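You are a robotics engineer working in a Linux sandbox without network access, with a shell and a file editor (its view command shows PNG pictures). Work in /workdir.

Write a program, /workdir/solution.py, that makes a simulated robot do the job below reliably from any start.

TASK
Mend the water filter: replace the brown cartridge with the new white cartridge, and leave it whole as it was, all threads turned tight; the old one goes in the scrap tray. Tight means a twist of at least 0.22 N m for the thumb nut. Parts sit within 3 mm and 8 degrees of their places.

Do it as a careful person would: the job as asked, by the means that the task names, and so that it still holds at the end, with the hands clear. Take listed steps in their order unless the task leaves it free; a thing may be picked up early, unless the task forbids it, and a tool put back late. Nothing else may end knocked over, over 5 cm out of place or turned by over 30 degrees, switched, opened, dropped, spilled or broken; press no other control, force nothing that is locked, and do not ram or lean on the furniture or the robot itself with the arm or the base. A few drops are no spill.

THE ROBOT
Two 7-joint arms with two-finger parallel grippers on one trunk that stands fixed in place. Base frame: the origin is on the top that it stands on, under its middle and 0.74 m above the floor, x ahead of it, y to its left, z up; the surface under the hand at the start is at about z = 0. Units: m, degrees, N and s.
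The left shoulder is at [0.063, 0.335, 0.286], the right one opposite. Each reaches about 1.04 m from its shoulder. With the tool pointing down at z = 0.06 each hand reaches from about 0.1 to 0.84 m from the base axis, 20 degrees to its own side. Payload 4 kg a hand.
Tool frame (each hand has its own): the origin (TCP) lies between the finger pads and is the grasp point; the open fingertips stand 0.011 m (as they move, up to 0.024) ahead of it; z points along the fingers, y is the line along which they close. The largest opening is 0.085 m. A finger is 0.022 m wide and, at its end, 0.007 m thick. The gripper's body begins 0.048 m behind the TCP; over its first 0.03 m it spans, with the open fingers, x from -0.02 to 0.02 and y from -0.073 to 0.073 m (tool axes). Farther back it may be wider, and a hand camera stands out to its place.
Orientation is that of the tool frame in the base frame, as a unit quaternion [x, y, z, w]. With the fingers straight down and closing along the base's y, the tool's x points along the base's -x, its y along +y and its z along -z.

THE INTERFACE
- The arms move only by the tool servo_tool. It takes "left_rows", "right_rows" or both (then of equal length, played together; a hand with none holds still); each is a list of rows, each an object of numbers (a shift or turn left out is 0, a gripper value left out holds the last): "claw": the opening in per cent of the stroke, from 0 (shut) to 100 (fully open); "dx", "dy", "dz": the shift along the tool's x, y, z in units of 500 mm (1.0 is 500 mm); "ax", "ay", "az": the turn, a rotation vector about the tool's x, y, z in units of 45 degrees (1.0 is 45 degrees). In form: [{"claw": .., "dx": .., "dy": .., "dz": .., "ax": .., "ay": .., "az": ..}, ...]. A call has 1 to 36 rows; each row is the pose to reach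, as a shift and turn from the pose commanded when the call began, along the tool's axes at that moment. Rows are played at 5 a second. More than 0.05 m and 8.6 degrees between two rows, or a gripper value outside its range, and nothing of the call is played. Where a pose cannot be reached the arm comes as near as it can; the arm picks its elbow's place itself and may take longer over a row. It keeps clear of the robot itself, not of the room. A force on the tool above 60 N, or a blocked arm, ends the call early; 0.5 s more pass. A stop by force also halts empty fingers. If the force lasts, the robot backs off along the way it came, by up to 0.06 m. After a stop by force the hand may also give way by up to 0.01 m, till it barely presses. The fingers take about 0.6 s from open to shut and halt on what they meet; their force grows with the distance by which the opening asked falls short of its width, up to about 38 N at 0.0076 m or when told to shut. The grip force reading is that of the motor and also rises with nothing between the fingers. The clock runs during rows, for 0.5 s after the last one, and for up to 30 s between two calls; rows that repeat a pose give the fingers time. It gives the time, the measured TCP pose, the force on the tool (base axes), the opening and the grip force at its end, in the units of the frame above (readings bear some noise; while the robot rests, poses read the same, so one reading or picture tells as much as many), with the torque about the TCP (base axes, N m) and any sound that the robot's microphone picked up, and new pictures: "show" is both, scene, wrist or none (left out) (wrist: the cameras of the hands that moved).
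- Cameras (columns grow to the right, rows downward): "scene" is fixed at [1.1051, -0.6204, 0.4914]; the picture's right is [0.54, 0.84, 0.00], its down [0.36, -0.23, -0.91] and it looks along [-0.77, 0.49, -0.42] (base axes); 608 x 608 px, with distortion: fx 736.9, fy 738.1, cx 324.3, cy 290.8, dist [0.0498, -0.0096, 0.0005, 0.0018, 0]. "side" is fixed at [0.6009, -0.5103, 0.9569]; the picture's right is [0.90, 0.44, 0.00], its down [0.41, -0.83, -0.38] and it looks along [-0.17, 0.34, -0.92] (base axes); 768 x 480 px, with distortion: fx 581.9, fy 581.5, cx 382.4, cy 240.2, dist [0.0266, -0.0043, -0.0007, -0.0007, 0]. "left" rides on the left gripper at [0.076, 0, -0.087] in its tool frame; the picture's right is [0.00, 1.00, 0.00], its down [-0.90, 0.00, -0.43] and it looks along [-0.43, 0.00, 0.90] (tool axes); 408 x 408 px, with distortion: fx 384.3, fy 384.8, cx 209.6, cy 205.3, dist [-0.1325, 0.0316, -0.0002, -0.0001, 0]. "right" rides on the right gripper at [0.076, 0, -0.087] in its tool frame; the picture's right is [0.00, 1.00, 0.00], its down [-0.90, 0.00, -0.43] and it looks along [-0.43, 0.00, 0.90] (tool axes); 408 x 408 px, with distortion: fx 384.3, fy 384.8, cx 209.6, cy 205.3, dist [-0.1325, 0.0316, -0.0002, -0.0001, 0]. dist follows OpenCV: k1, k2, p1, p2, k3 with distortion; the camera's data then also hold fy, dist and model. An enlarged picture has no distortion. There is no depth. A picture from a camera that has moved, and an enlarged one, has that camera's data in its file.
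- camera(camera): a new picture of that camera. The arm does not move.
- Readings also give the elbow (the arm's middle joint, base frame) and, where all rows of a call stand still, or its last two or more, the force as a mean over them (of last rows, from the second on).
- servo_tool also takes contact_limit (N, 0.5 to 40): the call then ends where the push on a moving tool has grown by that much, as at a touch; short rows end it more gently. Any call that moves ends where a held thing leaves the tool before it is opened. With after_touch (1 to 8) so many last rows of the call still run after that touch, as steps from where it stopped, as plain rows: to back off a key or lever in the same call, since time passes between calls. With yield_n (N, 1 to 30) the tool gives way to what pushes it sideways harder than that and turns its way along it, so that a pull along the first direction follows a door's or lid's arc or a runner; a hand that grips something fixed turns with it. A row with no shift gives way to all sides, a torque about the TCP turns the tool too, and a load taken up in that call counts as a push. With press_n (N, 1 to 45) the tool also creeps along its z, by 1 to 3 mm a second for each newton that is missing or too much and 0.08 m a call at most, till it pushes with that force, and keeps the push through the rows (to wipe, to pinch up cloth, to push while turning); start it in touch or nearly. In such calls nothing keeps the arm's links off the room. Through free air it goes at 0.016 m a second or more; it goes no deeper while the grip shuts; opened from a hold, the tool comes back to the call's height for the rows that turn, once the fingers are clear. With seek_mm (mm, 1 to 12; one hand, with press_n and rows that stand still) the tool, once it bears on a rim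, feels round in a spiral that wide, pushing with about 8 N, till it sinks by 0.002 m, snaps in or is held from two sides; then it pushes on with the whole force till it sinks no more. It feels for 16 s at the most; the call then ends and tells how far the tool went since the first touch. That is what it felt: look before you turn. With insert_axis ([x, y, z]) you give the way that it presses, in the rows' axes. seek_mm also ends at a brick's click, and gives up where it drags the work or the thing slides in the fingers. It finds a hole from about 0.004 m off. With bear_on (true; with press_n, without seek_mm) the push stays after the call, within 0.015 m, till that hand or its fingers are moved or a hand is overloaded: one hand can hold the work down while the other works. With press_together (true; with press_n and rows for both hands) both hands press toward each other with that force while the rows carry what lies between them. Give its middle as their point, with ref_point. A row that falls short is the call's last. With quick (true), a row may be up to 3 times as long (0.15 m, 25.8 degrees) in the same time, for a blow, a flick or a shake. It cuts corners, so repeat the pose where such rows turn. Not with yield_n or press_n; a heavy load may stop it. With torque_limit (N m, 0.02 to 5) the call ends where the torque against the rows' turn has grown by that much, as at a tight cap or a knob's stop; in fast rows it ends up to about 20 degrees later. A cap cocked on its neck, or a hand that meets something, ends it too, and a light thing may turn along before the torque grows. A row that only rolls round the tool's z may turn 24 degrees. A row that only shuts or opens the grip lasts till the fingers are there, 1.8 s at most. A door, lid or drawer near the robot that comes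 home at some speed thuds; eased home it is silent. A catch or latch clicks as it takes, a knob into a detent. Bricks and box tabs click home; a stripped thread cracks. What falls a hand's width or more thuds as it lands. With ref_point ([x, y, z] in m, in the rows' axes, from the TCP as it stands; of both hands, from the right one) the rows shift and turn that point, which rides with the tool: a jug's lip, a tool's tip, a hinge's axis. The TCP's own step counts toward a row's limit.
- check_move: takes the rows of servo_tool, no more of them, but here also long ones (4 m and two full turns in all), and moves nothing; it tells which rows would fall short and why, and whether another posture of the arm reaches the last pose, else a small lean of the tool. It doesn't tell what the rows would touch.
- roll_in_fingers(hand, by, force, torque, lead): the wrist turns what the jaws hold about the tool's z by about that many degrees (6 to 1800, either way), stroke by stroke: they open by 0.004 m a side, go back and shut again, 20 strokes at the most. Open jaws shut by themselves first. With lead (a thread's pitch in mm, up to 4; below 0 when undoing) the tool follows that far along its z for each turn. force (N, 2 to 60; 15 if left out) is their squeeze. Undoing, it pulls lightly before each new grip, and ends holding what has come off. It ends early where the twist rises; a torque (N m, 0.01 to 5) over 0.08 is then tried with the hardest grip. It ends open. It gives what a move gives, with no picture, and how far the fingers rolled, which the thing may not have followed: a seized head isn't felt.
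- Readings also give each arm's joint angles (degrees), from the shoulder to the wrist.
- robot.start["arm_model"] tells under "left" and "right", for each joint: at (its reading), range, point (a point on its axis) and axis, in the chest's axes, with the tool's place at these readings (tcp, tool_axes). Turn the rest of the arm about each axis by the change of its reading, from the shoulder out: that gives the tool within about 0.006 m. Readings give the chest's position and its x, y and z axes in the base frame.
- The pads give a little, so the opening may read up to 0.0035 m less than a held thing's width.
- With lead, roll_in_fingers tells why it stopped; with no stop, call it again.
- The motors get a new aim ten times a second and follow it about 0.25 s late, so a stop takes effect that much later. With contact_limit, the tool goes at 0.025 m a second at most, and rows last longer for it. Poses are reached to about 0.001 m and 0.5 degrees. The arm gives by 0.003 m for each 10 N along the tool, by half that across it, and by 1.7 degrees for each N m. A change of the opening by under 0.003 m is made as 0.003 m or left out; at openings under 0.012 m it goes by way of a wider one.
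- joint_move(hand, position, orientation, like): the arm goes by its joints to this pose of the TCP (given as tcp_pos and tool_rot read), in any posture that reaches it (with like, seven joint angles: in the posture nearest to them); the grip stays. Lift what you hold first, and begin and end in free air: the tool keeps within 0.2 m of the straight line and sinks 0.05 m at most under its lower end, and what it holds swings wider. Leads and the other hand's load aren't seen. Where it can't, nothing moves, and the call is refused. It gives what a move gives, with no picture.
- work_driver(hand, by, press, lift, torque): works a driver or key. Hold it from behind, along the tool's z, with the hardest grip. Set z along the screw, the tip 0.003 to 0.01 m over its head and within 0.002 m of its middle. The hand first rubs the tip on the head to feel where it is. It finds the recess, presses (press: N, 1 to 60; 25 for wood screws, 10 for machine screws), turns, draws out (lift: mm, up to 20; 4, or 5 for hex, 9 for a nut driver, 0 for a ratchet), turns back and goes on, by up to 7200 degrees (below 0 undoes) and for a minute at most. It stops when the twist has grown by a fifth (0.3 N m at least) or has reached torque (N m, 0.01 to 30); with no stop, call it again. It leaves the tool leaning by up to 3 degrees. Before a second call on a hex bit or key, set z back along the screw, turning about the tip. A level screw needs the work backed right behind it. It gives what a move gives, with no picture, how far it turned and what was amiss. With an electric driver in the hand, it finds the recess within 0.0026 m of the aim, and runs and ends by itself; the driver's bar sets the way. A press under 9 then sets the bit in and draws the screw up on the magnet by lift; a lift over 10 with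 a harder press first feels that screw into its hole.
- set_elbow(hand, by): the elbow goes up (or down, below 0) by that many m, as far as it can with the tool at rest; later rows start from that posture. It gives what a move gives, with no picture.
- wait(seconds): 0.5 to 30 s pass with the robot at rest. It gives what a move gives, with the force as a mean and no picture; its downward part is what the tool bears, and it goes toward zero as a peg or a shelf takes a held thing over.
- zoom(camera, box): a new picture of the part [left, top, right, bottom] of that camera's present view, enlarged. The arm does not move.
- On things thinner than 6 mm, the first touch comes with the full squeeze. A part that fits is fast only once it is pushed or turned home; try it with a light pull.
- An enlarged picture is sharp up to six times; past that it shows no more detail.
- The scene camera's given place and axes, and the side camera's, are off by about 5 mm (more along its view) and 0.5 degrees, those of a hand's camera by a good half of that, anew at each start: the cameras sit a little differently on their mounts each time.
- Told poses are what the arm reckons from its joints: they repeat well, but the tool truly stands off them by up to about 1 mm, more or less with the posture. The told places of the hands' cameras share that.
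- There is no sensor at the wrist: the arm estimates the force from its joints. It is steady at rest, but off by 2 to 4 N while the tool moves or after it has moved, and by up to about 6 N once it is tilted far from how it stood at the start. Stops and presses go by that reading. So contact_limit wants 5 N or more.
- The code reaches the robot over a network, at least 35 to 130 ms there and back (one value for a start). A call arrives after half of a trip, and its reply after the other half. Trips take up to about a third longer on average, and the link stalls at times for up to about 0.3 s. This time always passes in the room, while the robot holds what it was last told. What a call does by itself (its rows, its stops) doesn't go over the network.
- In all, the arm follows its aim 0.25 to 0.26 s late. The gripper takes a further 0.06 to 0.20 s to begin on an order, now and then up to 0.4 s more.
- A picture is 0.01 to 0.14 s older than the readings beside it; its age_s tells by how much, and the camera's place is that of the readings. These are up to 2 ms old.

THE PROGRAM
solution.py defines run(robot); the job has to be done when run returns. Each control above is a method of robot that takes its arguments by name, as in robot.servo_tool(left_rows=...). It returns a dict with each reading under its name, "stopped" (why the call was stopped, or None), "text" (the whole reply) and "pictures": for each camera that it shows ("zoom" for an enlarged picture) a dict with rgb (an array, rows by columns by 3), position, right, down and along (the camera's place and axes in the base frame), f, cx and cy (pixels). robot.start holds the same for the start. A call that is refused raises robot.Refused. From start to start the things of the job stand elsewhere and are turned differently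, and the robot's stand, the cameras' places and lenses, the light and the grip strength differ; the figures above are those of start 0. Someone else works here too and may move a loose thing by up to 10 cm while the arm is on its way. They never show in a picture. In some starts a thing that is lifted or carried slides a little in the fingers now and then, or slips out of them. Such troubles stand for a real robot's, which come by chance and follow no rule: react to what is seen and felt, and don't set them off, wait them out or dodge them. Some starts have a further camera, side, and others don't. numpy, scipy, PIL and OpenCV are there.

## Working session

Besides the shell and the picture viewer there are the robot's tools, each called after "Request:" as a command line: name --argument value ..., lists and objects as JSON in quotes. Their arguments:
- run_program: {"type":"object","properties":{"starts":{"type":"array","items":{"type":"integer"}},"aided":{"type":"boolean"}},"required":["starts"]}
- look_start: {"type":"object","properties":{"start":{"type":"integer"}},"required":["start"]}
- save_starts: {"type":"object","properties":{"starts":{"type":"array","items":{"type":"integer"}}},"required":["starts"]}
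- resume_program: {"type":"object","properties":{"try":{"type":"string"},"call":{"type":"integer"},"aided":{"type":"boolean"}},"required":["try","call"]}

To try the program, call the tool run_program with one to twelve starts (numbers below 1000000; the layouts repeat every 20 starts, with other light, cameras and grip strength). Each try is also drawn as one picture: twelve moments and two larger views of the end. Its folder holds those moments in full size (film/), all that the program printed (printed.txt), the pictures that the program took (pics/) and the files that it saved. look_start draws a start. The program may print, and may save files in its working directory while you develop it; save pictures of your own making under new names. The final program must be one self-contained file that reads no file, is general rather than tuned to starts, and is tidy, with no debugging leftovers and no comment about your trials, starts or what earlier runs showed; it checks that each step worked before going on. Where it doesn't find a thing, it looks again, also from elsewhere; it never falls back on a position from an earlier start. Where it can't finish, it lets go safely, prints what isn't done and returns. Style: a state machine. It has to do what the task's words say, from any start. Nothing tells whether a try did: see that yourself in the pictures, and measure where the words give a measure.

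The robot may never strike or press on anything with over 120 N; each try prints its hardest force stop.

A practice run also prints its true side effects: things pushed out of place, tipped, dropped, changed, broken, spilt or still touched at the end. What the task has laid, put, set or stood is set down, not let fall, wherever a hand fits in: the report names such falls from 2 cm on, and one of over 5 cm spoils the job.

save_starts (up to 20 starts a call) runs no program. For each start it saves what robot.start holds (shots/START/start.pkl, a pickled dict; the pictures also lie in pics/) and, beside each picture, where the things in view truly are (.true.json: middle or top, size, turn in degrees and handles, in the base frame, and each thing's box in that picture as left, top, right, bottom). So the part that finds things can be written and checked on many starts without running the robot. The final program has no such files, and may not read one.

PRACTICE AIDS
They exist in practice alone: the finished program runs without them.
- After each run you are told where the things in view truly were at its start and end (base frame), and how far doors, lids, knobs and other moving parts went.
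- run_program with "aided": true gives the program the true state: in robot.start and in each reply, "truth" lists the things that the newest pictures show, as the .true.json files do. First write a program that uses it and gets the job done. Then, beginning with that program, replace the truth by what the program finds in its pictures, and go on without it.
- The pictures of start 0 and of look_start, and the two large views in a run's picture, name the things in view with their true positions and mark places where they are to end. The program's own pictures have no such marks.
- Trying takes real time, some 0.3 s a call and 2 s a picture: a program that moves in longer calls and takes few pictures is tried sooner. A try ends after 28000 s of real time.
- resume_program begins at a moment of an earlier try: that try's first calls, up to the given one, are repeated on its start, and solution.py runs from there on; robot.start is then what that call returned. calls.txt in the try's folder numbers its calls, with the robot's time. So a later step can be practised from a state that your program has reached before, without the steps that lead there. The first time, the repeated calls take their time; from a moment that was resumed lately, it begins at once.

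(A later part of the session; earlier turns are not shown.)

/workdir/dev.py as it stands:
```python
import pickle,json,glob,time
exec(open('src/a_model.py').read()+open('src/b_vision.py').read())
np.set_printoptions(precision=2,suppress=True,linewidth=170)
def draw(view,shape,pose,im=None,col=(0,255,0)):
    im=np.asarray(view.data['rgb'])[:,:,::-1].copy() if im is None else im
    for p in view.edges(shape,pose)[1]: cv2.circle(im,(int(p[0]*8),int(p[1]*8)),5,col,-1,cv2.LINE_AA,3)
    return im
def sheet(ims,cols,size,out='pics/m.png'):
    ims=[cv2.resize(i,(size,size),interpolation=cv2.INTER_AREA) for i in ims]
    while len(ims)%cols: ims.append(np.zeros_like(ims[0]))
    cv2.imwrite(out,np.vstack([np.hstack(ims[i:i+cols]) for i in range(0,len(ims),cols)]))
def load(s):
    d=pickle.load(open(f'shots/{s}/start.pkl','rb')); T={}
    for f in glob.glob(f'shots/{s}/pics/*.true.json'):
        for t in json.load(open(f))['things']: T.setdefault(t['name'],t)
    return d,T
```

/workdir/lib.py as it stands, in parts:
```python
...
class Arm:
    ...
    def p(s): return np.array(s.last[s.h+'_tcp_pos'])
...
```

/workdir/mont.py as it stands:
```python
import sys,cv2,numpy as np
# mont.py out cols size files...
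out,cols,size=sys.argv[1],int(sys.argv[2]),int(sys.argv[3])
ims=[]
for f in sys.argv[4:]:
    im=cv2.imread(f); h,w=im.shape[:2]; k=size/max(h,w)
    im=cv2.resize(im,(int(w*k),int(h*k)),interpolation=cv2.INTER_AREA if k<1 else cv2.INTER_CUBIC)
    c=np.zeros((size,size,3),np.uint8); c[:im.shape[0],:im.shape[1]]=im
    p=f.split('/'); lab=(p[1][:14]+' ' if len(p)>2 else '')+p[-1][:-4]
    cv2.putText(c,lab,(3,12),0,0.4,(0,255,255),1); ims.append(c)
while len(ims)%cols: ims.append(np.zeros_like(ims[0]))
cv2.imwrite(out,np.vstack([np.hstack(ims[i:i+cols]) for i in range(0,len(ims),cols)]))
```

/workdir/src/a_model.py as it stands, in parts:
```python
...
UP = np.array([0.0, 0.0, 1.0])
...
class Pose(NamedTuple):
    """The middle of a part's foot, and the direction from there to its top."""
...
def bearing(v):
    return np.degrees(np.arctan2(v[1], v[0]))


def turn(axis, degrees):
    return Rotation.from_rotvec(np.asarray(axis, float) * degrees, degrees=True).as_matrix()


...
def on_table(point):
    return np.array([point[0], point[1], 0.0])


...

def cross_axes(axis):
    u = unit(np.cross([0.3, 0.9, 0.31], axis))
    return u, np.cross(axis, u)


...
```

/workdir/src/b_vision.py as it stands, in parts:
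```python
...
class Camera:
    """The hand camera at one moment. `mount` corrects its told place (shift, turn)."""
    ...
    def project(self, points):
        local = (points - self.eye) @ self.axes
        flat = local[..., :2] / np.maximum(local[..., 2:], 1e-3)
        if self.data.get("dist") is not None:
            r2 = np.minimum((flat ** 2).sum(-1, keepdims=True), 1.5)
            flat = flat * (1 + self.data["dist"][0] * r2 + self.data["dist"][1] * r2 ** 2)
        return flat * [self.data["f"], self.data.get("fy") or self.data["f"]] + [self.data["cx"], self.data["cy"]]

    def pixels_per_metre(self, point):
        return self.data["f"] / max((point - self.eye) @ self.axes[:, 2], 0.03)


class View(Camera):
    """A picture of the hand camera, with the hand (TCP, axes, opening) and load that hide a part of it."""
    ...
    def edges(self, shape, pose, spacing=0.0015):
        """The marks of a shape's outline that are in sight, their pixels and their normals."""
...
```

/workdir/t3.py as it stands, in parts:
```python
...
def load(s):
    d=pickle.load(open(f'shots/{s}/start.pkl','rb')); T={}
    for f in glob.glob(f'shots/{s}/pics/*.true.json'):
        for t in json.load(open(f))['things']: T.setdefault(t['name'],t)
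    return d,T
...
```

View /workdir/pics/m.png

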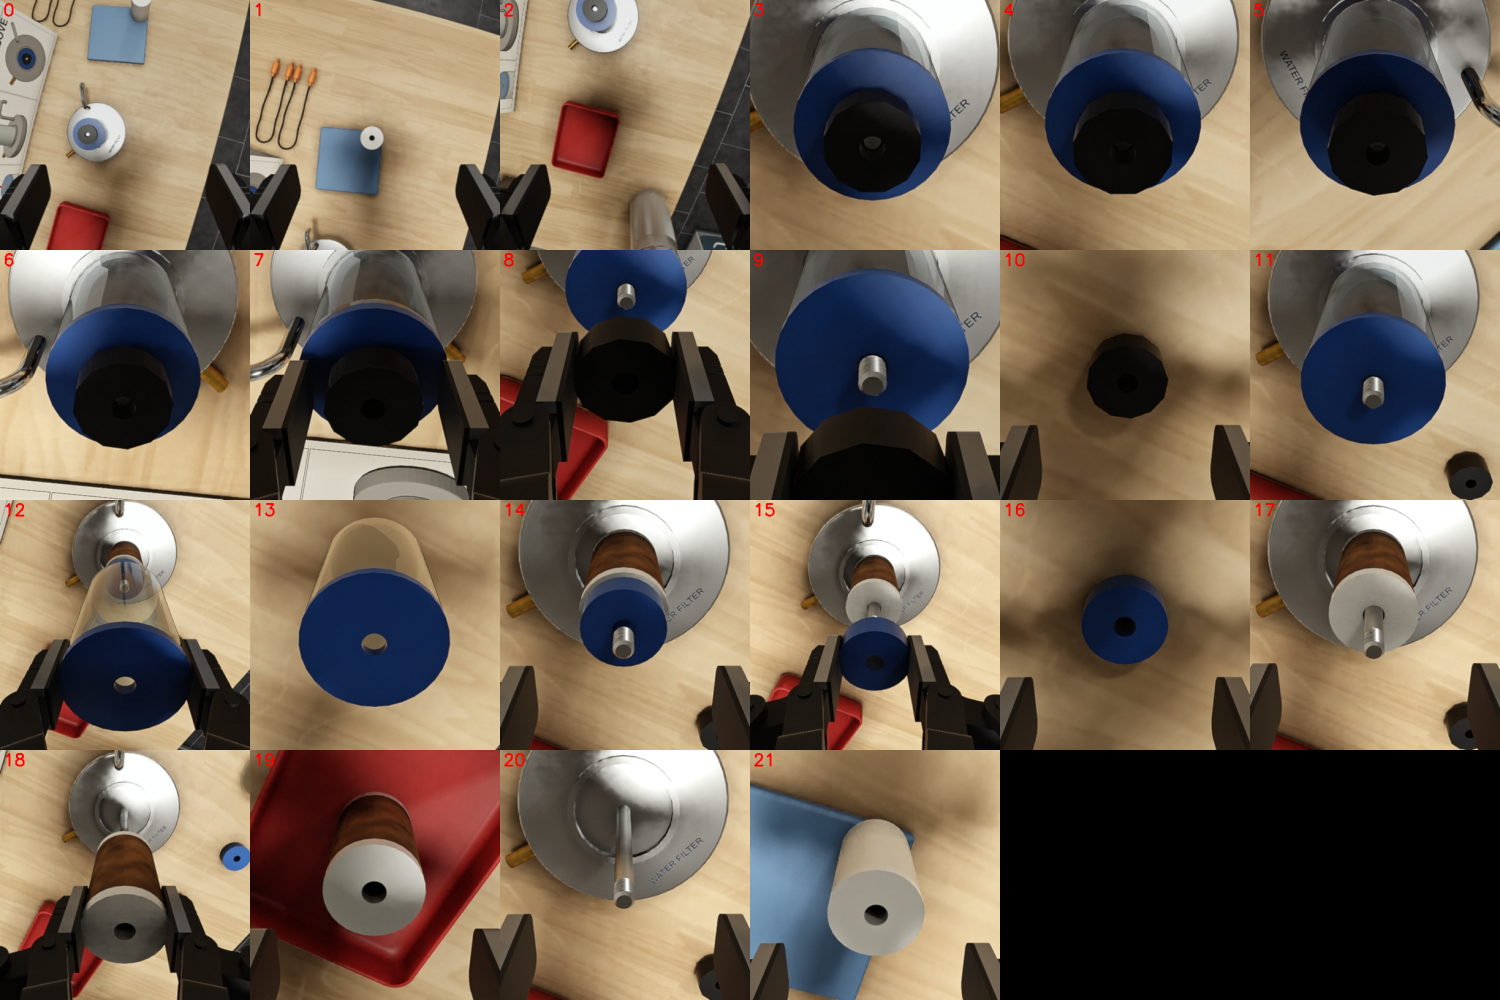

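```bash
cd /workdir; cat > t6.py <<'E'
from dev import *
L=pickle.load(open('runs/005_start4/log.pkl','rb'))
np.set_printoptions(precision=5)
for i in (0,3,8,21):
    l=L[i]; p=l['pic']; told=np.array([p[k] for k in ('right','down','along')]).T
    print({k:v for k,v in p.items() if k!='rgb'}); print(l['R'].T@(p['position']-l['p']), (l['R'].T@told).T.ravel())
for s in (0,1,2,25):
    d,T=load(s); p=d['pictures']['right']; told=np.array([p[k] for k in ('right','down','along')]).T
    R=Rotation.from_quat(d['right_tool_rot']).as_matrix()
    print(d['right_tool_rot'],R.T@(np.array(p['position'])-d['right_tcp_pos']), (R.T@told).T.ravel())
print([k for k in d])
E
python3 t6.py; python3 mont.py pics/m.png 3 500 runs/005_start4/film/01_25s.png runs/005_start4/film/08_138s.png runs/005_start4/film/11_209s.png
```

```text
{'position': array([ 0.4824, -0.1918,  0.5309]), 'right': array([ 0.2584, -0.966 , -0.0014]), 'down': array([-0.966 , -0.2584,  0.0089]), 'along': array([-0.009 , -0.0009, -1.    ]), 'f': 384.3, 'cx': 209.6, 'cy': 205.3, 'fy': 384.8, 'dist': array([-0.1325,  0.0316, -0.0002, -0.0001,  0.    ]), 'model': 'radial', 'age_s': 0.069}
[ 0.07713  0.00035 -0.08636] [ 0.00017  0.99996 -0.00007 -0.90209  0.00011 -0.43156 -0.4316   0.00008  0.90211]
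{'position': array([ 0.5159, -0.0944,  0.3362]), 'right': array([ 0.46  , -0.8879,  0.0033]), 'down': array([-0.802 , -0.4139,  0.4308]), 'along': array([-0.3811, -0.2009, -0.9024]), 'f': 1027.3, 'cx': 205.6, 'cy': 322.0, 'age_s': 0.099}
[ 0.07688  0.00143 -0.08742] [-0.00032  0.99999  0.00011 -0.90375 -0.00024 -0.42819 -0.42819 -0.00014  0.90365]
{'position': array([ 0.5145, -0.0927,  0.2775]), 'right': array([ 0.4621, -0.8868,  0.0065]), 'down': array([-0.8028, -0.4153,  0.4278]), 'along': array([-0.3767, -0.2028, -0.9039]), 'f': 615.4, 'cx': 204.9, 'cy': 65.1, 'age_s': 0.094}
[ 0.07714  0.00071 -0.08677] [-0.00035  1.      -0.00166 -0.9026  -0.00094 -0.43046 -0.43043  0.00124  0.90266]
{'position': array([ 0.7983, -0.1162,  0.2266]), 'right': array([ 0.462 , -0.8868,  0.0054]), 'down': array([-0.802 , -0.4152,  0.4295]), 'along': array([-0.3786, -0.2028, -0.9031]), 'f': 639.8, 'cx': 204.9, 'cy': 232.4, 'age_s': 0.087}
[ 0.07706  0.00071 -0.08702] [-0.00045  0.99994 -0.00104 -0.90267 -0.00086 -0.4304  -0.43036  0.0008   0.90269]
[-0.001, 1.0, 0.0, 0.0] [ 0.0771   0.00115 -0.087  ] [-0.0011   1.       0.0007  -0.9027  -0.00071 -0.4303  -0.4303  -0.00116  0.9027 ]
[0.0, 1.0, 0.0, 0.0] [ 0.0755 -0.0004 -0.0868] [-0.0004  1.     -0.0002 -0.9026 -0.0004 -0.4303 -0.4303  0.      0.9026]
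[-0.001, 1.0, 0.0, 0.001] [ 0.07693 -0.00085 -0.08715] [-0.0001   1.       0.0009  -0.90267  0.0004  -0.4304  -0.43039 -0.00076  0.90266]
[0.0, 1.0, 0.0, 0.0] [ 0.0754  0.0004 -0.0868] [ 0.0007  1.      0.0006 -0.9018  0.0009 -0.4321 -0.4321 -0.0003  0.9018]
['stopped', 'text', 'time', 'left_tcp_pos', 'left_tool_rot', 'left_contact_force', 'left_torque', 'left_grip_width', 'left_grasp_force', 'left_joint angles', 'left_elbow', 'right_tcp_pos', 'right_tool_rot', 'right_contact_force', 'right_torque', 'right_grip_width', 'right_grasp_force', 'right_joint angles', 'right_elbow', 'chest position', 'chest axes', 'pictures', 'arm_model']
```

View /workdir/pics/m.png

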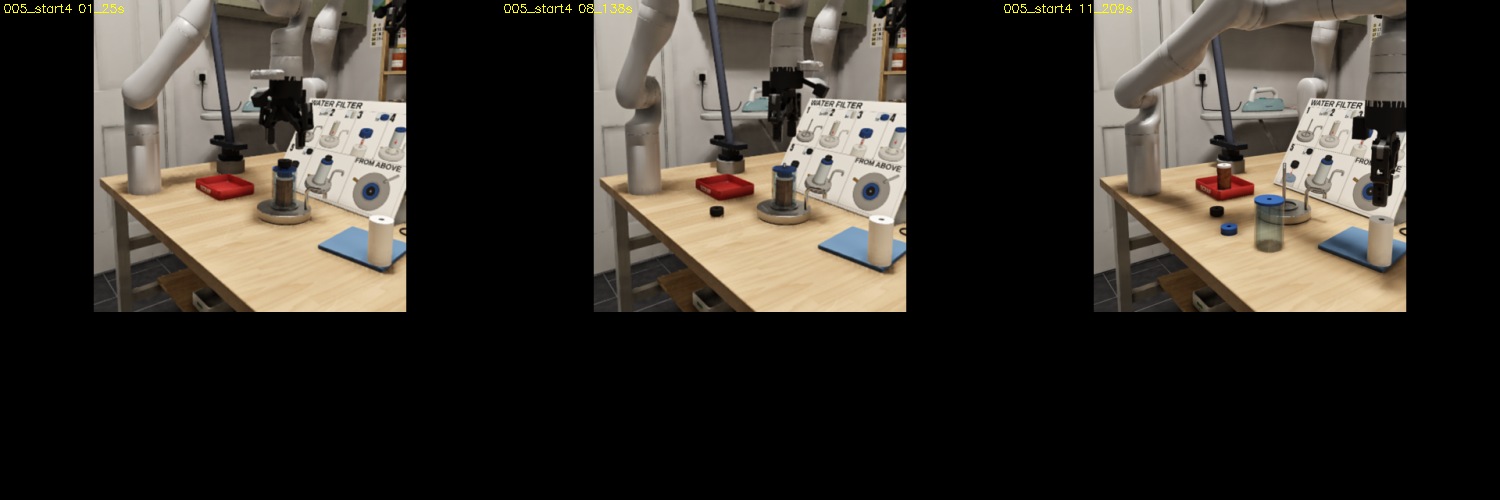

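```bash
cd /workdir; cat > src/c_arm.py <<'E'
# ------------------------------------------------------------------ the arm

SHOULDER = np.array([0.06, -0.33, 0.286])
WRIST_BEHIND_TCP = 0.31
STROKE = 0.085


class Setback(Exception):
    """A step did not go as meant."""


def hand_axes(yaw, tilt=0.0):
    """The tool pointing down with its camera toward `yaw`; `tilt` leans the fingers that way."""
    return turn(UP, yaw) @ turn([0, 1, 0], -tilt) @ np.diag([1.0, -1.0, -1.0])


def outward(point):
    return bearing(point - SHOULDER)


def within_reach(tcp, axes):
    return 0.25 < np.linalg.norm(tcp - WRIST_BEHIND_TCP * axes[:, 2] - SHOULDER) < 0.712


def wrapped(degrees):
    return (degrees + 180) % 360 - 180


def row(shift=(0, 0, 0), spin=(0, 0, 0), gap=None):
    """A row of servo_tool from a shift (m) and turn (degrees) in the tool's axes, and an opening (m)."""
    values = dict(zip(("dx", "dy", "dz", "ax", "ay", "az"), [*np.divide(shift, 0.5), *np.divide(spin, 45)]))
    if gap is not None:
        values["claw"] = np.clip(100 * gap / STROKE, 0, 100)
    return {key: float(value) for key, value in values.items()}


class Arm:
    """One arm. `tcp` and `axes` are the pose that it was last told to take."""

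    def __init__(self, robot, side):
        self.robot, self.side, self.reply = robot, side, robot.start
        self.tcp, self.axes = self.measured()

    def read(self, name):
        return np.array(self.reply[f"{self.side}_{name}"])

    def measured(self):
        return self.read("tcp_pos"), Rotation.from_quat(self.read("tool_rot")).as_matrix()

    @property
    def gap(self):
        return float(self.read("grip_width"))

    def play(self, rows, **options):
        """Play rows and follow the pose. Returns why they were stopped, if they were."""
        self.reply = self.robot.servo_tool(**{f"{self.side}_rows": rows}, **options)
        last = np.array(list(rows[-1].values()))
        self.tcp = self.tcp + self.axes @ last[:3] * 0.5
        self.axes = self.axes @ Rotation.from_rotvec(last[3:6] * 45, degrees=True).as_matrix()
        if self.reply["stopped"] or np.linalg.norm(self.tcp - self.read("tcp_pos")) > 0.008:
            self.tcp, self.axes = self.measured()
        return self.reply["stopped"]

    def rows_to(self, tcp, axes, step, gap=None):
        shift = self.axes.T @ (tcp - self.tcp)
        spin = Rotation.from_matrix(self.axes.T @ axes).as_rotvec(degrees=True)
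        count = int(np.clip(np.ceil(max(np.linalg.norm(shift) / step, np.linalg.norm(spin) / 7)), 1, 34))
        return [row(shift * i / count, spin * i / count, gap) for i in range(1, count + 1)]

    def move(self, tcp, axes=None, step=0.035, gap=None, rest=False):
        """Go straight to a pose through free air; with `rest`, come fully to rest there."""
        rows = self.rows_to(tcp, self.axes if axes is None else axes, step, gap)
        stopped = self.play(rows + rows[-1:] * (2 if rest else 0))
        if stopped:
            raise Setback(stopped)

    def align(self, tcp, axes):
        """Go to a pose, and correct what the readings then lack of it."""
        self.move(tcp, axes, step=0.015, rest=True)
        for _ in range(2):
            at, facing = self.measured()
            if np.linalg.norm(at - tcp) < 0.0004 and Rotation.from_matrix(facing.T @ axes).magnitude() < 0.005:
                break
            self.tcp, self.axes = at, facing
            self.move(tcp, axes, rest=True)

    def feel(self, tcp, step=0.002, limit=6):
        """Go slowly toward a point and stop at a touch. Tells whether there was one."""
        stopped = self.play(self.rows_to(tcp, self.axes, step), contact_limit=limit)
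        if stopped and "as much as was asked" not in stopped:
            raise Setback(stopped)
        return bool(stopped)

    def set_gap(self, gap):
        self.play([row(gap=gap)])

    def swing_joints(self, tcp, axes, like):
        self.reply = self.robot.joint_move(hand=self.side, position=tcp.tolist(), like=[float(q) for q in like],
                                           orientation=Rotation.from_matrix(axes).as_quat().tolist())
        self.tcp, self.axes = self.measured()
        if self.reply["stopped"]:
            raise Setback(self.reply["stopped"])

    def unwind(self, tcp, axes):
        """Go to a pose by the joints, with the elbow up and the wrist in the middle of its range."""
        self.swing_joints(tcp, axes, [outward(tcp), 20, 0, 90, 0, 60, wrapped(bearing(axes[:, 0]) - outward(tcp))])

    def roll_wrist(self, degrees):
        """Turn the last joint alone (counter-clockwise from above, with the tool pointing down)."""
        like = self.read("joint angles") + [0, 0, 0, 0, 0, 0, degrees]
        self.swing_joints(self.tcp, turn(UP, degrees) @ self.axes, like)


class Eye:
    """The camera on an arm's hand."""

    def __init__(self, arm):
        self.arm, self.mount, self.wood_tint = arm, np.zeros(6), None
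        self.lens = arm.robot.start["pictures"][arm.side]
        told, (tcp, axes) = Camera(self.lens, self.mount), arm.measured()
        self.offset, self.attitude = axes.T @ (told.eye - tcp), axes.T @ told.axes

    def camera_at(self, tcp, axes):
        right, down, along = (axes @ self.attitude).T
        place = dict(position=tcp + axes @ self.offset, right=right, down=down, along=along)
        return Camera({**self.lens, **place}, self.mount)

    def viewpoint(self, point, distance, axes):
        """Where the TCP is when the camera looks at a point from that distance."""
        return point - axes @ (self.offset + distance * self.attitude[:, 2])

    def look(self, point=None, radius=None, load=None):
        """A picture; enlarged to `radius` (m) round `point` if given. `load` is (part, pose in the tool)."""
        camera, size = self.camera_at(self.arm.tcp, self.arm.axes), self.lens["rgb"].shape[0]
        half = size / 2 if point is None else max(radius * camera.pixels_per_metre(point), size / 10)
        if half < 0.45 * size:
            centre = np.clip(camera.project(point), half, size - half)
            box = [int(value) for value in (*(centre - half), *(centre + half))]
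            data = self.arm.robot.zoom(camera=self.arm.side, box=box)["pictures"]["zoom"]
        else:
            data = self.arm.robot.camera(camera=self.arm.side)["pictures"][self.arm.side]
        told = Camera(data, np.zeros(6))
        axes = told.axes @ self.attitude.T
        tcp = told.eye - axes @ self.offset
        load = load and (load[0], from_tool(load[1], tcp, axes))
        return View(data, self.mount, (tcp, axes, self.arm.gap), load, self.wood_tint)


E
cat >> src/a_model.py <<'E'
E
python3 - <<'E'
s=open('/workdir/src/a_model.py').read()
s=s.replace('''def cross_axes(axis):''','''def to_tool(pose, tcp, axes):
    return Pose(axes.T @ (pose.foot - tcp), axes.T @ pose.axis)


def from_tool(pose, tcp, axes):
    return Pose(tcp + axes @ pose.foot, axes @ pose.axis)


def cross_axes(axis):''')
open('/workdir/src/a_model.py','w').write(s)
E
cat > src/z_log.py <<'E'


# ---- development hooks (not part of the final program)
import pickle, traceback
LOG = []
NOTE = {}
_look = Eye.look
def _logged_look(self, point=None, radius=None, load=None):
    v = _look(self, point, radius, load)
    names = [f.name for f in traceback.extract_stack()[-4:-1]]
    data = {k: x for k, x in v.data.items() if k != 'rgb'}
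    data['png'] = cv2.imencode('.png', np.asarray(v.data['rgb']))[1]
    with open('log.pkl', 'ab') as f:
        pickle.dump(dict(tag='/'.join(names), pic=data, hand=v.hand, mount=self.mount.copy(), tint=self.wood_tint, time=self.arm.reply['time'],
                    load=v.load and (v.load[0].name, tuple(v.load[1])), point=point, truth=NOTE.get('truth')), f)
    LOG.append(1)
    return v
Eye.look = _logged_look
class _Spy:
    def __init__(self, robot): self._r = robot
    def __getattr__(self, name):
        f = getattr(self._r, name)
        if not callable(f) or name == 'Refused': return f
        def g(**k):
            r = f(**k)
            if r.get('truth'): NOTE['truth'] = r['truth']
            if r.get('time') is not None: NOTE['time'] = r['time']
            return r
        return g
_run = run
def run(robot):
    _run(_Spy(robot))
E
cat > e7.py <<'E'
def truth(name):
    for t in NOTE.get('truth',[]):
        if t['name']==name: return t
def run(robot):
    left=Arm(robot,'left'); arm=Arm(robot,'right'); eye=Eye(arm)
    left.move(left.tcp+0.06*UP); left.move(np.array([0.45,0.3,0.42]),step=0.045)
    first=True; W=C=None
    for x,y,d,tilt in ((0.72,-0.17,0.55,50),(0.42,-0.18,0.5,0),(0.45,-0.18,0.55,55),(0.72,-0.17,0.42,15)):
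        p=np.array([x,y,0]); R=hand_axes(outward(p),tilt); t=eye.viewpoint(p,d,R)
        print(t,within_reach(t,R))
        if first: arm.unwind(t,R); first=False
        arm.move(t,R,step=0.045,rest=True); eye.look(); print(arm.reply['time'],arm.read('joint angles'),arm.read('tcp_pos')-t)
        W=truth('white cartridge') or W; C=truth('thumb nut') or C
    c=on_table(C['centre']); R=hand_axes(outward(c))
    arm.move(c+0.27*UP,R,rest=True); eye.look(c+0.07*UP,0.09)
    arm.move(c+0.19*UP,R,rest=True); eye.look(c+0.117*UP,0.05)
    arm.roll_wrist(115); arm.move(arm.tcp,rest=True); eye.look(c+0.117*UP,0.05)
    arm.roll_wrist(-230); arm.move(arm.tcp,rest=True); eye.look(c+0.117*UP,0.05)
    arm.roll_wrist(115); print(arm.reply['time'])
    w=np.array(W['centre']); R=hand_axes(outward(w),0 if np.linalg.norm((w-SHOULDER)[:2])<0.66 else 20 if np.linalg.norm((w-SHOULDER)[:2])<0.78 else 30)
    t=w+0.03*UP-0.07*R[:,2]
    arm.move(np.r_[t[:2],0.19],R); arm.move(t,R,rest=True); eye.look(w,0.07); print(arm.read('tcp_pos')-t)
E
cat > mk.sh <<'E'
#!/bin/bash
# development build: sources + main + hooks
cd /workdir; cat src/a_model.py src/b_vision.py src/c_arm.py "$@" src/z_log.py > solution.py
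E
./mk.sh e7.py; python3 -c "import solution"
```

```text
(no output)
```

Request:
run_program --starts '[100,103,107,108,109,110,113,117]' --aided true

```text
start 100: the program ran to its end; ended at 57 s after 25 calls; force stops 0; side effects: none; picture: runs/012_start100/film.png
truly, at the start (base frame, m): filter base middle [0.447, -0.212, 0.065], turned -30.0 degrees; white cartridge middle [0.685, -0.202, 0.019], turned -5.0 degrees; sealing collar middle [0.447, -0.219, 0.105], turned -30.0 degrees; filter housing middle [0.447, -0.219, 0.07], turned -30.0 degrees; thumb nut middle [0.447, -0.219, 0.127], turned -30.0 degrees; brown cartridge middle [0.447, -0.219, 0.06], turned -30.0 degrees; scrap top [0.217, -0.089, 0.004], turned 4.0 degrees; filter leaflet middle [0.461, 0.108, 0.133], turned 2.0 degrees; small blue board middle [0.733, -0.084, 0.005], turned -8.0 degrees; drip hose middle [0.78, 0.025, 0.003]; drip hose middle [0.78, 0.078, 0.003]; teal shorts middle [0.474, 0.322, 0.031], its own corners (two of the hem, then the upper outer ends) [[0.441, 0.269, 0.001], [0.541, 0.23, 0.001], [0.543, 0.406, 0.001], [0.412, 0.349, 0.002]], the middle of its top edge [0.389, 0.407, 0.001], 20% lying open; hose connector middle [0.874, 0.008, 0.007], turned -89.0 degrees; hose connector middle [0.874, 0.042, 0.007], turned 89.0 degrees; hose connector middle [0.874, 0.061, 0.007], turned -89.0 degrees
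truly, at the end (base frame, m): filter base middle [0.447, -0.212, 0.065], turned -30.0 degrees; white cartridge middle [0.685, -0.202, 0.019], turned -5.0 degrees; sealing collar middle [0.447, -0.219, 0.105], turned -30.0 degrees; filter housing middle [0.447, -0.219, 0.07], turned -30.0 degrees; thumb nut middle [0.447, -0.219, 0.127], turned -30.0 degrees; brown cartridge middle [0.447, -0.219, 0.06], turned -30.0 degrees; scrap top [0.217, -0.089, 0.004], turned 4.0 degrees; small blue board middle [0.733, -0.084, 0.005], turned -8.0 degrees; drip hose middle [0.78, 0.025, 0.003]; hose connector middle [0.874, 0.008, 0.007], turned -89.0 degrees; drip hose middle [0.78, 0.078, 0.003]; hose connector middle [0.874, 0.042, 0.007], turned 89.0 degrees; hose connector middle [0.874, 0.061, 0.007], turned -89.0 degrees; hose connector middle [0.874, 0.095, 0.007], turned 89.0 degrees; filter leaflet middle [0.461, 0.108, 0.133], turned 2.0 degrees; teal shorts middle [0.474, 0.322, 0.031], its own corners (two of the hem, then the upper outer ends) [[0.441, 0.269, 0.001], [0.541, 0.23, 0.001], [0.543, 0.406, 0.001], [0.412, 0.349, 0.002]], the middle of its top edge [0.389, 0.407, 0.001], 20% lying open
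[ 0.51536752 -0.21856415  0.38669703] True
11.4 [ 52.1 -11.   32.2 120.9  26.8  20.1 -25.3] [ 0.00043248 -0.00073585  0.00010297]
[ 0.54839265 -0.12544237  0.36454877] True
14.0 [ 41.5  33.7  40.8  55.  -21.2  97.8  14. ] [ 0.00040735 -0.00055763 -0.00074877]
[ 0.22263094 -0.26636285  0.36689548] True
16.9 [ 45.5 -62.8  -9.1 139.7  21.8  55.9 -36.6] [ 3.69063832e-04  6.28519504e-05 -1.95478120e-04]
[ 0.74484815 -0.16302678  0.30957251] True
21.2 [ 26.4  51.3  48.   35.3 -39.6  87.6  12.8] [ 0.00055185 -0.00147322 -0.00107251]
53.5
[-0.0003  0.0003 -0.0001]

start 103: the program ran to its end; ended at 60 s after 25 calls; force stops 0; side effects: none; picture: runs/012_start103/film.png
truly, at the start (base frame, m): filter base middle [0.427, -0.168, 0.065], turned -58.0 degrees; white cartridge middle [0.715, -0.255, 0.019], turned 180.0 degrees; sealing collar middle [0.423, -0.175, 0.105], turned -58.0 degrees; filter housing middle [0.423, -0.175, 0.07], turned -58.0 degrees; thumb nut middle [0.423, -0.175, 0.127], turned -58.0 degrees; brown cartridge middle [0.423, -0.175, 0.06], turned -58.0 degrees; scrap top [0.194, -0.164, 0.004], turned -11.0 degrees; filter leaflet middle [0.43, 0.065, 0.133], turned 0.0 degrees; teal shorts middle [0.424, 0.272, 0.031], its own corners (two of the hem, then the upper outer ends) [[0.391, 0.219, 0.001], [0.491, 0.18, 0.001], [0.493, 0.356, 0.001], [0.362, 0.299, 0.002]], the middle of its top edge [0.339, 0.357, 0.001], 20% lying open
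truly, at the end (base frame, m): filter base middle [0.427, -0.168, 0.065], turned -58.0 degrees; white cartridge middle [0.715, -0.255, 0.019], turned 180.0 degrees; sealing collar middle [0.423, -0.175, 0.105], turned -58.0 degrees; filter housing middle [0.423, -0.175, 0.07], turned -58.0 degrees; thumb nut middle [0.423, -0.175, 0.127], turned -58.0 degrees; brown cartridge middle [0.423, -0.175, 0.06], turned -58.0 degrees; scrap top [0.194, -0.164, 0.004], turned -11.0 degrees; small blue board middle [0.698, -0.131, 0.005], turned -2.0 degrees; drip hose middle [0.73, -0.025, 0.003]; hose connector middle [0.824, -0.042, 0.007], turned -89.0 degrees; hose connector middle [0.824, -0.008, 0.007], turned 89.0 degrees; drip hose middle [0.73, 0.028, 0.003]; hose connector middle [0.824, 0.011, 0.007], turned -89.0 degrees; hose connector middle [0.824, 0.045, 0.007], turned 89.0 degrees; teal shorts middle [0.424, 0.272, 0.031], its own corners (two of the hem, then the upper outer ends) [[0.391, 0.219, 0.001], [0.491, 0.18, 0.001], [0.493, 0.356, 0.001], [0.362, 0.299, 0.002]], the middle of its top edge [0.339, 0.357, 0.001], 20% lying open; filter leaflet middle [0.43, 0.065, 0.133], turned 0.0 degrees
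[ 0.51535723 -0.22091854  0.38573668] True
13.5 [-24.   -9.  -30.7 119.4 -26.3  20.1  25.9] [-5.72312311e-05  1.85389937e-05  5.63324919e-04]
[ 0.54830904 -0.12791549  0.36433094] True
16.2 [  3.1  36.1 -44.4  53.7  24.9  97.7 -15.5] [-3.09040305e-04 -8.45128156e-05  3.69056762e-04]
[ 0.22300453 -0.26866809  0.36588956] True
19.4 [ -8.6 -63.1  11.6 140.6 -24.9  58.5  44. ] [-0.00010453  0.00116809  0.00021044]
[ 0.74457351 -0.16535169  0.30907389] True
23.3 [  6.7  50.  -25.5  33.6  21.8  84.1  -7.3] [ 0.00062649 -0.00094831  0.00082611]
55.6
[-0.0002  0.     -0.0007]

start 107: the program ran to its end; ended at 59 s after 25 calls; force stops 0; side effects: none; picture: runs/012_start107/film.png
truly, at the start (base frame, m): filter base middle [0.481, -0.128, 0.065], turned -30.0 degrees; white cartridge middle [0.79, -0.208, 0.02], turned 176.0 degrees; sealing collar middle [0.482, -0.135, 0.105], turned -30.0 degrees; filter housing middle [0.482, -0.135, 0.07], turned -30.0 degrees; thumb nut middle [0.482, -0.135, 0.127], turned -30.0 degrees; brown cartridge middle [0.482, -0.135, 0.06], turned -30.0 degrees; scrap top [0.256, -0.14, 0.004], turned 7.0 degrees; filter leaflet middle [0.474, 0.105, 0.133], turned -3.0 degrees; scrap tray middle [0.256, -0.14, 0.015], turned 7.0 degrees; teal shorts middle [0.474, 0.322, 0.031], its own corners (two of the hem, then the upper outer ends) [[0.441, 0.269, 0.001], [0.541, 0.23, 0.001], [0.543, 0.406, 0.001], [0.412, 0.349, 0.002]], the middle of its top edge [0.389, 0.407, 0.001], 20% lying open
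truly, at the end (base frame, m): filter base middle [0.481, -0.128, 0.065], turned -30.0 degrees; white cartridge middle [0.79, -0.208, 0.02], turned 176.0 degrees; sealing collar middle [0.482, -0.135, 0.105], turned -30.0 degrees; filter housing middle [0.482, -0.135, 0.07], turned -30.0 degrees; thumb nut middle [0.482, -0.135, 0.127], turned -30.0 degrees; brown cartridge middle [0.482, -0.135, 0.06], turned -30.0 degrees; scrap top [0.256, -0.14, 0.004], turned 7.0 degrees; small blue board middle [0.72, -0.085, 0.005], turned 0.0 degrees; drip hose middle [0.78, 0.025, 0.003]; hose connector middle [0.874, 0.008, 0.007], turned -89.0 degrees; hose connector middle [0.874, 0.042, 0.007], turned 89.0 degrees; drip hose middle [0.78, 0.078, 0.003]; hose connector middle [0.874, 0.061, 0.007], turned -89.0 degrees; hose connector middle [0.874, 0.095, 0.007], turned 89.0 degrees; teal shorts middle [0.474, 0.322, 0.031], its own corners (two of the hem, then the upper outer ends) [[0.441, 0.269, 0.001], [0.541, 0.23, 0.001], [0.543, 0.406, 0.001], [0.412, 0.349, 0.002]], the middle of its top edge [0.389, 0.407, 0.001], 20% lying open; filter leaflet middle [0.474, 0.105, 0.133], turned -3.0 degrees
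[ 0.5150209  -0.2192219   0.38637223] True
11.7 [-22.6  -9.1 -30.4 119.7 -23.1  19.1  22.1] [-2.20902449e-04  1.21901925e-04  2.77706823e-05]
[ 0.5482002  -0.12622708  0.36467877] True
14.5 [  2.8  36.6 -45.8  53.6  25.6  97.9 -16.1] [-0.0001002  -0.00037292 -0.00037877]
[ 0.22240022 -0.26704899  0.36652904] True
17.8 [ -8.4 -63.5  11.3 140.9 -24.9  58.3  43.4] [-0.00060022  0.00124899 -0.00202904]
[ 0.74469724 -0.16388523  0.3095507 ] True
21.8 [  6.3  49.5 -26.   34.6  21.7  83.   -7.7] [ 0.00060276 -0.00081477  0.0011493 ]
54.6
[ 6.13910523e-04  5.46434361e-04 -7.84834550e-05]

start 108: the program ran to its end; ended at 59 s after 25 calls; force stops 0; side effects: none; picture: runs/012_start108/film.png
truly, at the start (base frame, m): filter base middle [0.562, -0.262, 0.065], turned -48.0 degrees; white cartridge middle [0.873, -0.232, 0.02], turned 19.0 degrees; sealing collar middle [0.56, -0.269, 0.105], turned -48.0 degrees; filter housing middle [0.56, -0.269, 0.07], turned -48.0 degrees; thumb nut middle [0.56, -0.269, 0.127], turned -48.0 degrees; brown cartridge middle [0.56, -0.269, 0.06], turned -48.0 degrees; scrap top [0.296, -0.199, 0.004], turned -26.0 degrees; filter leaflet middle [0.53, 0.065, 0.133], turned 0.0 degrees; scrap tray middle [0.296, -0.199, 0.015], turned -26.0 degrees; teal shorts middle [0.524, 0.272, 0.031], its own corners (two of the hem, then the upper outer ends) [[0.491, 0.219, 0.001], [0.591, 0.18, 0.001], [0.593, 0.356, 0.001], [0.462, 0.299, 0.002]], the middle of its top edge [0.439, 0.357, 0.001], 20% lying open
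truly, at the end (base frame, m): filter base middle [0.562, -0.262, 0.065], turned -48.0 degrees; white cartridge middle [0.873, -0.232, 0.02], turned 19.0 degrees; sealing collar middle [0.56, -0.269, 0.105], turned -48.0 degrees; filter housing middle [0.56, -0.269, 0.07], turned -48.0 degrees; thumb nut middle [0.56, -0.269, 0.127], turned -48.0 degrees; brown cartridge middle [0.56, -0.269, 0.06], turned -48.0 degrees; scrap top [0.296, -0.199, 0.004], turned -26.0 degrees; small blue board middle [0.761, -0.127, 0.005], turned -2.0 degrees; hose connector middle [0.924, -0.042, 0.007], turned -89.0 degrees; drip hose middle [0.83, -0.025, 0.003]; hose connector middle [0.924, -0.008, 0.007], turned 89.0 degrees; hose connector middle [0.924, 0.011, 0.007], turned -89.0 degrees; drip hose middle [0.83, 0.028, 0.003]; hose connector middle [0.924, 0.045, 0.007], turned 89.0 degrees; teal shorts middle [0.524, 0.272, 0.031], its own corners (two of the hem, then the upper outer ends) [[0.491, 0.219, 0.001], [0.591, 0.18, 0.001], [0.593, 0.356, 0.001], [0.462, 0.299, 0.002]], the middle of its top edge [0.439, 0.357, 0.001], 20% lying open; filter leaflet middle [0.53, 0.065, 0.133], turned 0.0 degrees
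[ 0.51334852 -0.21984474  0.38482473] True
13.3 [-22.5  -9.2 -29.7 120.2 -25.9  19.2  25.5] [-0.00044852  0.00014474 -0.00062473]
[ 0.54610746 -0.12715977  0.36502727] True
16.1 [  2.8  36.  -45.   54.1  24.9  97.5 -15.8] [ 1.92538138e-04 -2.40233335e-04 -2.72699455e-05]
[ 0.22095432 -0.26783148  0.36483299] True
19.3 [ -8.2 -63.9  11.6 141.1 -24.6  58.3  43.1] [-0.00035432  0.00093148 -0.00143299]
[ 0.74247092 -0.16422701  0.30928656] True
23.2 [  7.3  48.9 -21.5  35.1  17.5  82.6  -6. ] [ 0.00072908 -0.00027299  0.00021344]
55.0
[-0.00035154  0.00168862 -0.00092178]

start 109: the program ran to its end; ended at 61 s after 25 calls; force stops 0; side effects: none; picture: runs/012_start109/film.png
truly, at the start (base frame, m): filter base middle [0.478, -0.167, 0.065], turned 32.0 degrees; white cartridge middle [0.832, -0.147, 0.048], turned 59.0 degrees; sealing collar middle [0.484, -0.171, 0.105], turned 32.0 degrees; filter housing middle [0.484, -0.171, 0.07], turned 32.0 degrees; thumb nut middle [0.484, -0.171, 0.127], turned 32.0 degrees; brown cartridge middle [0.484, -0.171, 0.06], turned 32.0 degrees; scrap top [0.24, -0.079, 0.004], turned -1.0 degrees; filter leaflet middle [0.53, 0.115, 0.133], turned 0.0 degrees; small blue board middle [0.771, -0.097, 0.005], turned -3.0 degrees; drip hose middle [0.83, 0.078, 0.003]; drip hose middle [0.83, 0.025, 0.003]
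truly, at the end (base frame, m): filter base middle [0.478, -0.167, 0.065], turned 32.0 degrees; white cartridge middle [0.832, -0.147, 0.048], turned 59.0 degrees; sealing collar middle [0.484, -0.171, 0.105], turned 32.0 degrees; filter housing middle [0.484, -0.171, 0.07], turned 32.0 degrees; thumb nut middle [0.484, -0.171, 0.127], turned 32.0 degrees; brown cartridge middle [0.484, -0.171, 0.06], turned 32.0 degrees; scrap top [0.24, -0.079, 0.004], turned -1.0 degrees; small blue board middle [0.771, -0.097, 0.005], turned -3.0 degrees; drip hose middle [0.83, 0.025, 0.003]; hose connector middle [0.924, 0.008, 0.007], turned -89.0 degrees; hose connector middle [0.924, 0.042, 0.007], turned 89.0 degrees; drip hose middle [0.83, 0.078, 0.003]; hose connector middle [0.924, 0.061, 0.007], turned -89.0 degrees; hose connector middle [0.924, 0.095, 0.007], turned 89.0 degrees; filter leaflet middle [0.53, 0.115, 0.133], turned 0.0 degrees
[ 0.51559445 -0.21877843  0.38674601] True
13.5 [ 48.7 -10.5  29.6 120.6  23.   19.7 -22. ] [6.05551809e-04 2.78432799e-04 5.39911541e-05]
[ 0.54861295 -0.12557635  0.36445   ] True
16.3 [ 41.5  33.5  41.1  55.2 -21.8  97.7  14.2] [-0.00021295  0.00057635  0.00055   ]
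[ 0.22287902 -0.26654785  0.36695909] True
19.3 [ 45.6 -63.1  -9.1 139.8  21.9  55.8 -37.2] [ 4.20977576e-04  1.47845420e-04 -5.90882826e-05]
[ 0.745052   -0.16310402  0.3095185 ] True
23.9 [ 27.1  51.5  50.9  35.7 -42.6  88.   13.9] [0.000148   0.00130402 0.0003815 ]
56.6
[-4.37526570e-05  4.72918735e-04  4.78221735e-04]

start 110: the program ran to its end; ended at 59 s after 25 calls; force stops 0; side effects: none; picture: runs/012_start110/film.png
truly, at the start (base frame, m): filter base middle [0.546, -0.157, 0.065], turned 8.0 degrees; white cartridge middle [0.796, -0.036, 0.048], turned 45.0 degrees; sealing collar middle [0.551, -0.162, 0.105], turned 8.0 degrees; filter housing middle [0.551, -0.162, 0.07], turned 8.0 degrees; thumb nut middle [0.551, -0.162, 0.127], turned 8.0 degrees; brown cartridge middle [0.551, -0.162, 0.06], turned 8.0 degrees; scrap top [0.286, -0.094, 0.004], turned -7.0 degrees; filter leaflet middle [0.536, 0.106, 0.133], turned -2.0 degrees; scrap tray middle [0.286, -0.094, 0.015], turned -7.0 degrees
truly, at the end (base frame, m): filter base middle [0.546, -0.157, 0.065], turned 8.0 degrees; white cartridge middle [0.796, -0.036, 0.048], turned 45.0 degrees; sealing collar middle [0.551, -0.162, 0.105], turned 8.0 degrees; filter housing middle [0.551, -0.162, 0.07], turned 8.0 degrees; thumb nut middle [0.551, -0.162, 0.127], turned 8.0 degrees; brown cartridge middle [0.551, -0.162, 0.06], turned 8.0 degrees; scrap top [0.286, -0.094, 0.004], turned -7.0 degrees; small blue board middle [0.768, -0.087, 0.005], turned 1.0 degrees; drip hose middle [0.83, 0.025, 0.003]; drip hose middle [0.83, 0.078, 0.003]; hose connector middle [0.924, 0.008, 0.007], turned -89.0 degrees; hose connector middle [0.924, 0.042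, 0.007], turned 89.0 degrees; hose connector middle [0.924, 0.061, 0.007], turned -89.0 degrees; hose connector middle [0.924, 0.095, 0.007], turned 89.0 degrees; filter leaflet middle [0.536, 0.106, 0.133], turned -2.0 degrees; teal shorts middle [0.524, 0.322, 0.031], its own corners (two of the hem, then the upper outer ends) [[0.491, 0.269, 0.001], [0.591, 0.23, 0.001], [0.593, 0.406, 0.001], [0.462, 0.349, 0.002]], the middle of its top edge [0.439, 0.407, 0.001], 20% lying open
[ 0.51584035 -0.21843048  0.38695061] True
13.6 [ 47.8 -10.4  28.7 120.6  23.2  19.8 -22.3] [ 0.00035965 -0.00046952 -0.00045061]
[ 0.54887614 -0.12524009  0.36433201] True
16.3 [ 41.1  33.4  40.6  55.  -21.7  97.6  13.7] [ 0.00042386 -0.00015991  0.00106799]
[ 0.22306021 -0.26617792  0.36719089] True
19.2 [ 45.3 -63.   -9.5 140.1  22.   55.4 -37.7] [ 0.00033979  0.00087792 -0.00059089]
[ 0.74542399 -0.16291561  0.30949909] True
23.6 [ 26.4  51.6  49.9  35.  -41.9  88.1  13.2] [ 0.00107601 -0.00088439  0.00010091]
55.3
[-1.97228163e-04 -1.65558151e-05  7.78221735e-04]

start 113: the program ran to its end; ended at 56 s after 25 calls; force stops 0; side effects: none; picture: runs/012_start113/film.png
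truly, at the start (base frame, m): filter base middle [0.497, -0.179, 0.065], turned 7.0 degrees; white cartridge middle [0.635, -0.198, 0.048], turned -28.0 degrees; sealing collar middle [0.501, -0.185, 0.105], turned 7.0 degrees; filter housing middle [0.501, -0.185, 0.07], turned 7.0 degrees; thumb nut middle [0.501, -0.185, 0.127], turned 7.0 degrees; brown cartridge middle [0.501, -0.185, 0.06], turned 7.0 degrees; scrap top [0.182, -0.135, 0.004], turned 7.0 degrees; filter leaflet middle [0.429, 0.057, 0.133], turned -2.0 degrees; drip hose middle [0.73, 0.028, 0.003]; teal shorts middle [0.424, 0.272, 0.031], its own corners (two of the hem, then the upper outer ends) [[0.391, 0.219, 0.001], [0.491, 0.18, 0.001], [0.493, 0.356, 0.001], [0.362, 0.299, 0.002]], the middle of its top edge [0.339, 0.357, 0.001], 20% lying open; drip hose middle [0.73, -0.025, 0.003]; small blue board middle [0.681, -0.16, 0.005], turned -7.0 degrees; hose connector middle [0.824, 0.045, 0.007], turned 89.0 degrees; hose connector middle [0.824, 0.011, 0.007], turned -89.0 degrees; hose connector middle [0.824, -0.008, 0.007], turned 89.0 degrees; scrap tray middle [0.182, -0.135, 0.015], turned 7.0 degrees
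truly, at the end (base frame, m): filter base middle [0.497, -0.179, 0.065], turned 7.0 degrees; white cartridge middle [0.635, -0.198, 0.048], turned -28.0 degrees; sealing collar middle [0.501, -0.185, 0.105], turned 7.0 degrees; filter housing middle [0.501, -0.185, 0.07], turned 7.0 degrees; thumb nut middle [0.501, -0.185, 0.127], turned 7.0 degrees; brown cartridge middle [0.501, -0.185, 0.06], turned 7.0 degrees; scrap top [0.182, -0.135, 0.004], turned 7.0 degrees; small blue board middle [0.681, -0.16, 0.005], turned -7.0 degrees; drip hose middle [0.73, -0.025, 0.003]; hose connector middle [0.824, -0.042, 0.007], turned -89.0 degrees; drip hose middle [0.73, 0.028, 0.003]; hose connector middle [0.824, -0.008, 0.007], turned 89.0 degrees; hose connector middle [0.824, 0.011, 0.007], turned -89.0 degrees; filter leaflet middle [0.429, 0.057, 0.133], turned -2.0 degrees; hose connector middle [0.824, 0.045, 0.007], turned 89.0 degrees; teal shorts middle [0.424, 0.272, 0.031], its own corners (two of the hem, then the upper outer ends) [[0.391, 0.219, 0.001], [0.491, 0.18, 0.001], [0.493, 0.356, 0.001], [0.362, 0.299, 0.002]], the middle of its top edge [0.339, 0.357, 0.001], 20% lying open
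[ 0.5169297  -0.21969734  0.38743554] True
11.6 [-23.7  -8.9 -30.7 119.1 -24.9  19.8  24.3] [ 7.03021663e-05 -5.02656644e-04  7.64459985e-04]
[ 0.55014231 -0.12626154  0.3641    ] True
14.3 [  3.5  36.5 -44.2  53.1  24.8  97.8 -15. ] [-4.23076923e-05  1.61538462e-04  2.00000000e-04]
[ 0.22426171 -0.26730991  0.36774023] True
17.5 [ -8.4 -62.9  11.5 140.5 -24.9  58.2  43.8] [-0.00056171 -0.00019009 -0.00064023]
[ 0.74638367 -0.16405876  0.30950063] True
21.5 [  7.9  49.4 -20.6  33.6  16.9  83.2  -5.6] [1.63266923e-05 1.15876063e-03 1.29936521e-03]
53.6
[-0.0004  0.0004 -0.0002]

start 117: the program ran to its end; ended at 60 s after 25 calls; force stops 0; side effects: none; picture: runs/012_start117/film.png
truly, at the start (base frame, m): filter base middle [0.415, -0.164, 0.065], turned 14.0 degrees; white cartridge middle [0.629, -0.143, 0.048], turned -5.0 degrees; sealing collar middle [0.42, -0.169, 0.105], turned 14.0 degrees; filter housing middle [0.42, -0.169, 0.07], turned 14.0 degrees; thumb nut middle [0.42, -0.169, 0.127], turned 14.0 degrees; brown cartridge middle [0.42, -0.169, 0.06], turned 14.0 degrees; scrap top [0.145, -0.085, 0.004], turned 14.0 degrees; filter leaflet middle [0.43, 0.115, 0.133], turned 0.0 degrees; small blue board middle [0.681, -0.079, 0.005], turned 1.0 degrees
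truly, at the end (base frame, m): filter base middle [0.415, -0.164, 0.065], turned 14.0 degrees; white cartridge middle [0.629, -0.143, 0.048], turned -5.0 degrees; sealing collar middle [0.42, -0.169, 0.105], turned 14.0 degrees; filter housing middle [0.42, -0.169, 0.07], turned 14.0 degrees; thumb nut middle [0.42, -0.169, 0.127], turned 14.0 degrees; brown cartridge middle [0.42, -0.169, 0.06], turned 14.0 degrees; scrap top [0.145, -0.085, 0.004], turned 14.0 degrees; small blue board middle [0.681, -0.079, 0.005], turned 1.0 degrees; drip hose middle [0.73, 0.025, 0.003]; drip hose middle [0.73, 0.078, 0.003]; hose connector middle [0.824, 0.008, 0.007], turned -89.0 degrees; hose connector middle [0.824, 0.042, 0.007], turned 89.0 degrees; hose connector middle [0.824, 0.061, 0.007], turned -89.0 degrees; filter leaflet middle [0.43, 0.115, 0.133], turned 0.0 degrees; hose connector middle [0.824, 0.095, 0.007], turned 89.0 degrees; teal shorts middle [0.424, 0.322, 0.031], its own corners (two of the hem, then the upper outer ends) [[0.391, 0.269, 0.001], [0.491, 0.23, 0.001], [0.493, 0.406, 0.001], [0.362, 0.349, 0.002]], the middle of its top edge [0.339, 0.407, 0.001], 20% lying open
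[ 0.51608066 -0.2186367   0.38686054] True
13.3 [ 49.2 -10.4  29.9 120.4  23.5  20.2 -22.2] [4.19343794e-04 3.36696805e-04 3.94612068e-05]
[ 0.54900587 -0.12543193  0.36413282] True
16.0 [ 41.   33.6  40.4  55.  -21.6  97.8  14. ] [ 9.41280561e-05  6.31925512e-04 -1.32822952e-04]
[ 0.22333178 -0.26634886  0.36711728] True
19.0 [ 43.9 -62.8  -8.7 139.3  20.7  55.5 -34.8] [-0.00013178  0.00044886  0.00148272]
[ 0.74555334 -0.16306832  0.30931757] True
23.4 [ 25.8  51.2  46.2  34.8 -38.5  87.6  12.5] [-0.00045334  0.00026832 -0.00091757]
56.6
[-2.00000000e-04  4.00000000e-04 -2.77555756e-17]
```

```bash
cd /workdir; cat > dev.py <<'E'
import pickle,json,glob,time,os,sys
exec(''.join(open(f).read() for f in sorted(glob.glob('src/[a-x]_*.py'))))
np.set_printoptions(precision=2,suppress=True,linewidth=170)
PARTS={p.name:p for p in (OLD,NEW,COLLAR,HOUSING,NUT)}
def draw(view,shape,pose,im=None,col=(0,255,0)):
    im=bgr(view) if im is None else im
    for p in view.edges(shape,pose)[1]: cv2.circle(im,(int(p[0]*8),int(p[1]*8)),5,col,-1,cv2.LINE_AA,3)
    return im
def bgr(view): return np.asarray(view.data['rgb'])[:,:,::-1].copy()
def label(im,t): cv2.putText(im,str(t),(5,25),0,0.8,(0,0,255),2); return im
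def sheet(ims,cols,size,out='pics/m.png'):
    ims=[cv2.resize(i,(size,size),interpolation=cv2.INTER_AREA) for i in ims]
    while len(ims)%cols: ims.append(np.zeros_like(ims[0]))
    cv2.imwrite(out,np.vstack([np.hstack(ims[i:i+cols]) for i in range(0,len(ims),cols)]))
def load(s):
    d=pickle.load(open(f'shots/{s}/start.pkl','rb')); T={}
    for f in glob.glob(f'shots/{s}/pics/*.true.json'):
        for t in json.load(open(f))['things']: T.setdefault(t['name'],t)
    return d,T
def log(run):
    L=[]
    with open(sorted(glob.glob(f'runs/*{run}/log.pkl'))[-1],'rb') as f:
        while True:
            try: L.append(pickle.load(f))
            except EOFError: return L
def view(l,mount=None):
    d=dict(l['pic']); d['rgb']=cv2.imdecode(d['png'],1)
    return View(d,l['mount'] if mount is None else mount,l['hand'],l['load'] and (PARTS[l['load'][0]],Pose(*l['load'][1])),l['tint'])
def true(l,name):
    for t in l['truth'] or []:
        if t['name']==name: return t
E
cat > t5.py <<'E'
from dev import *
ims=[]
for s in (100,103,107,108,109,110,113,117):
    L=log(f'start{s}'); ims+=[label(bgr(view(L[i])),f'{s}.{i}') for i in (0,1,2,3,8)]
sheet(ims[:20],5,300); sheet(ims[20:],5,300,'pics/n.png')
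E
python3 t5.py
```

```text
(no output)
```

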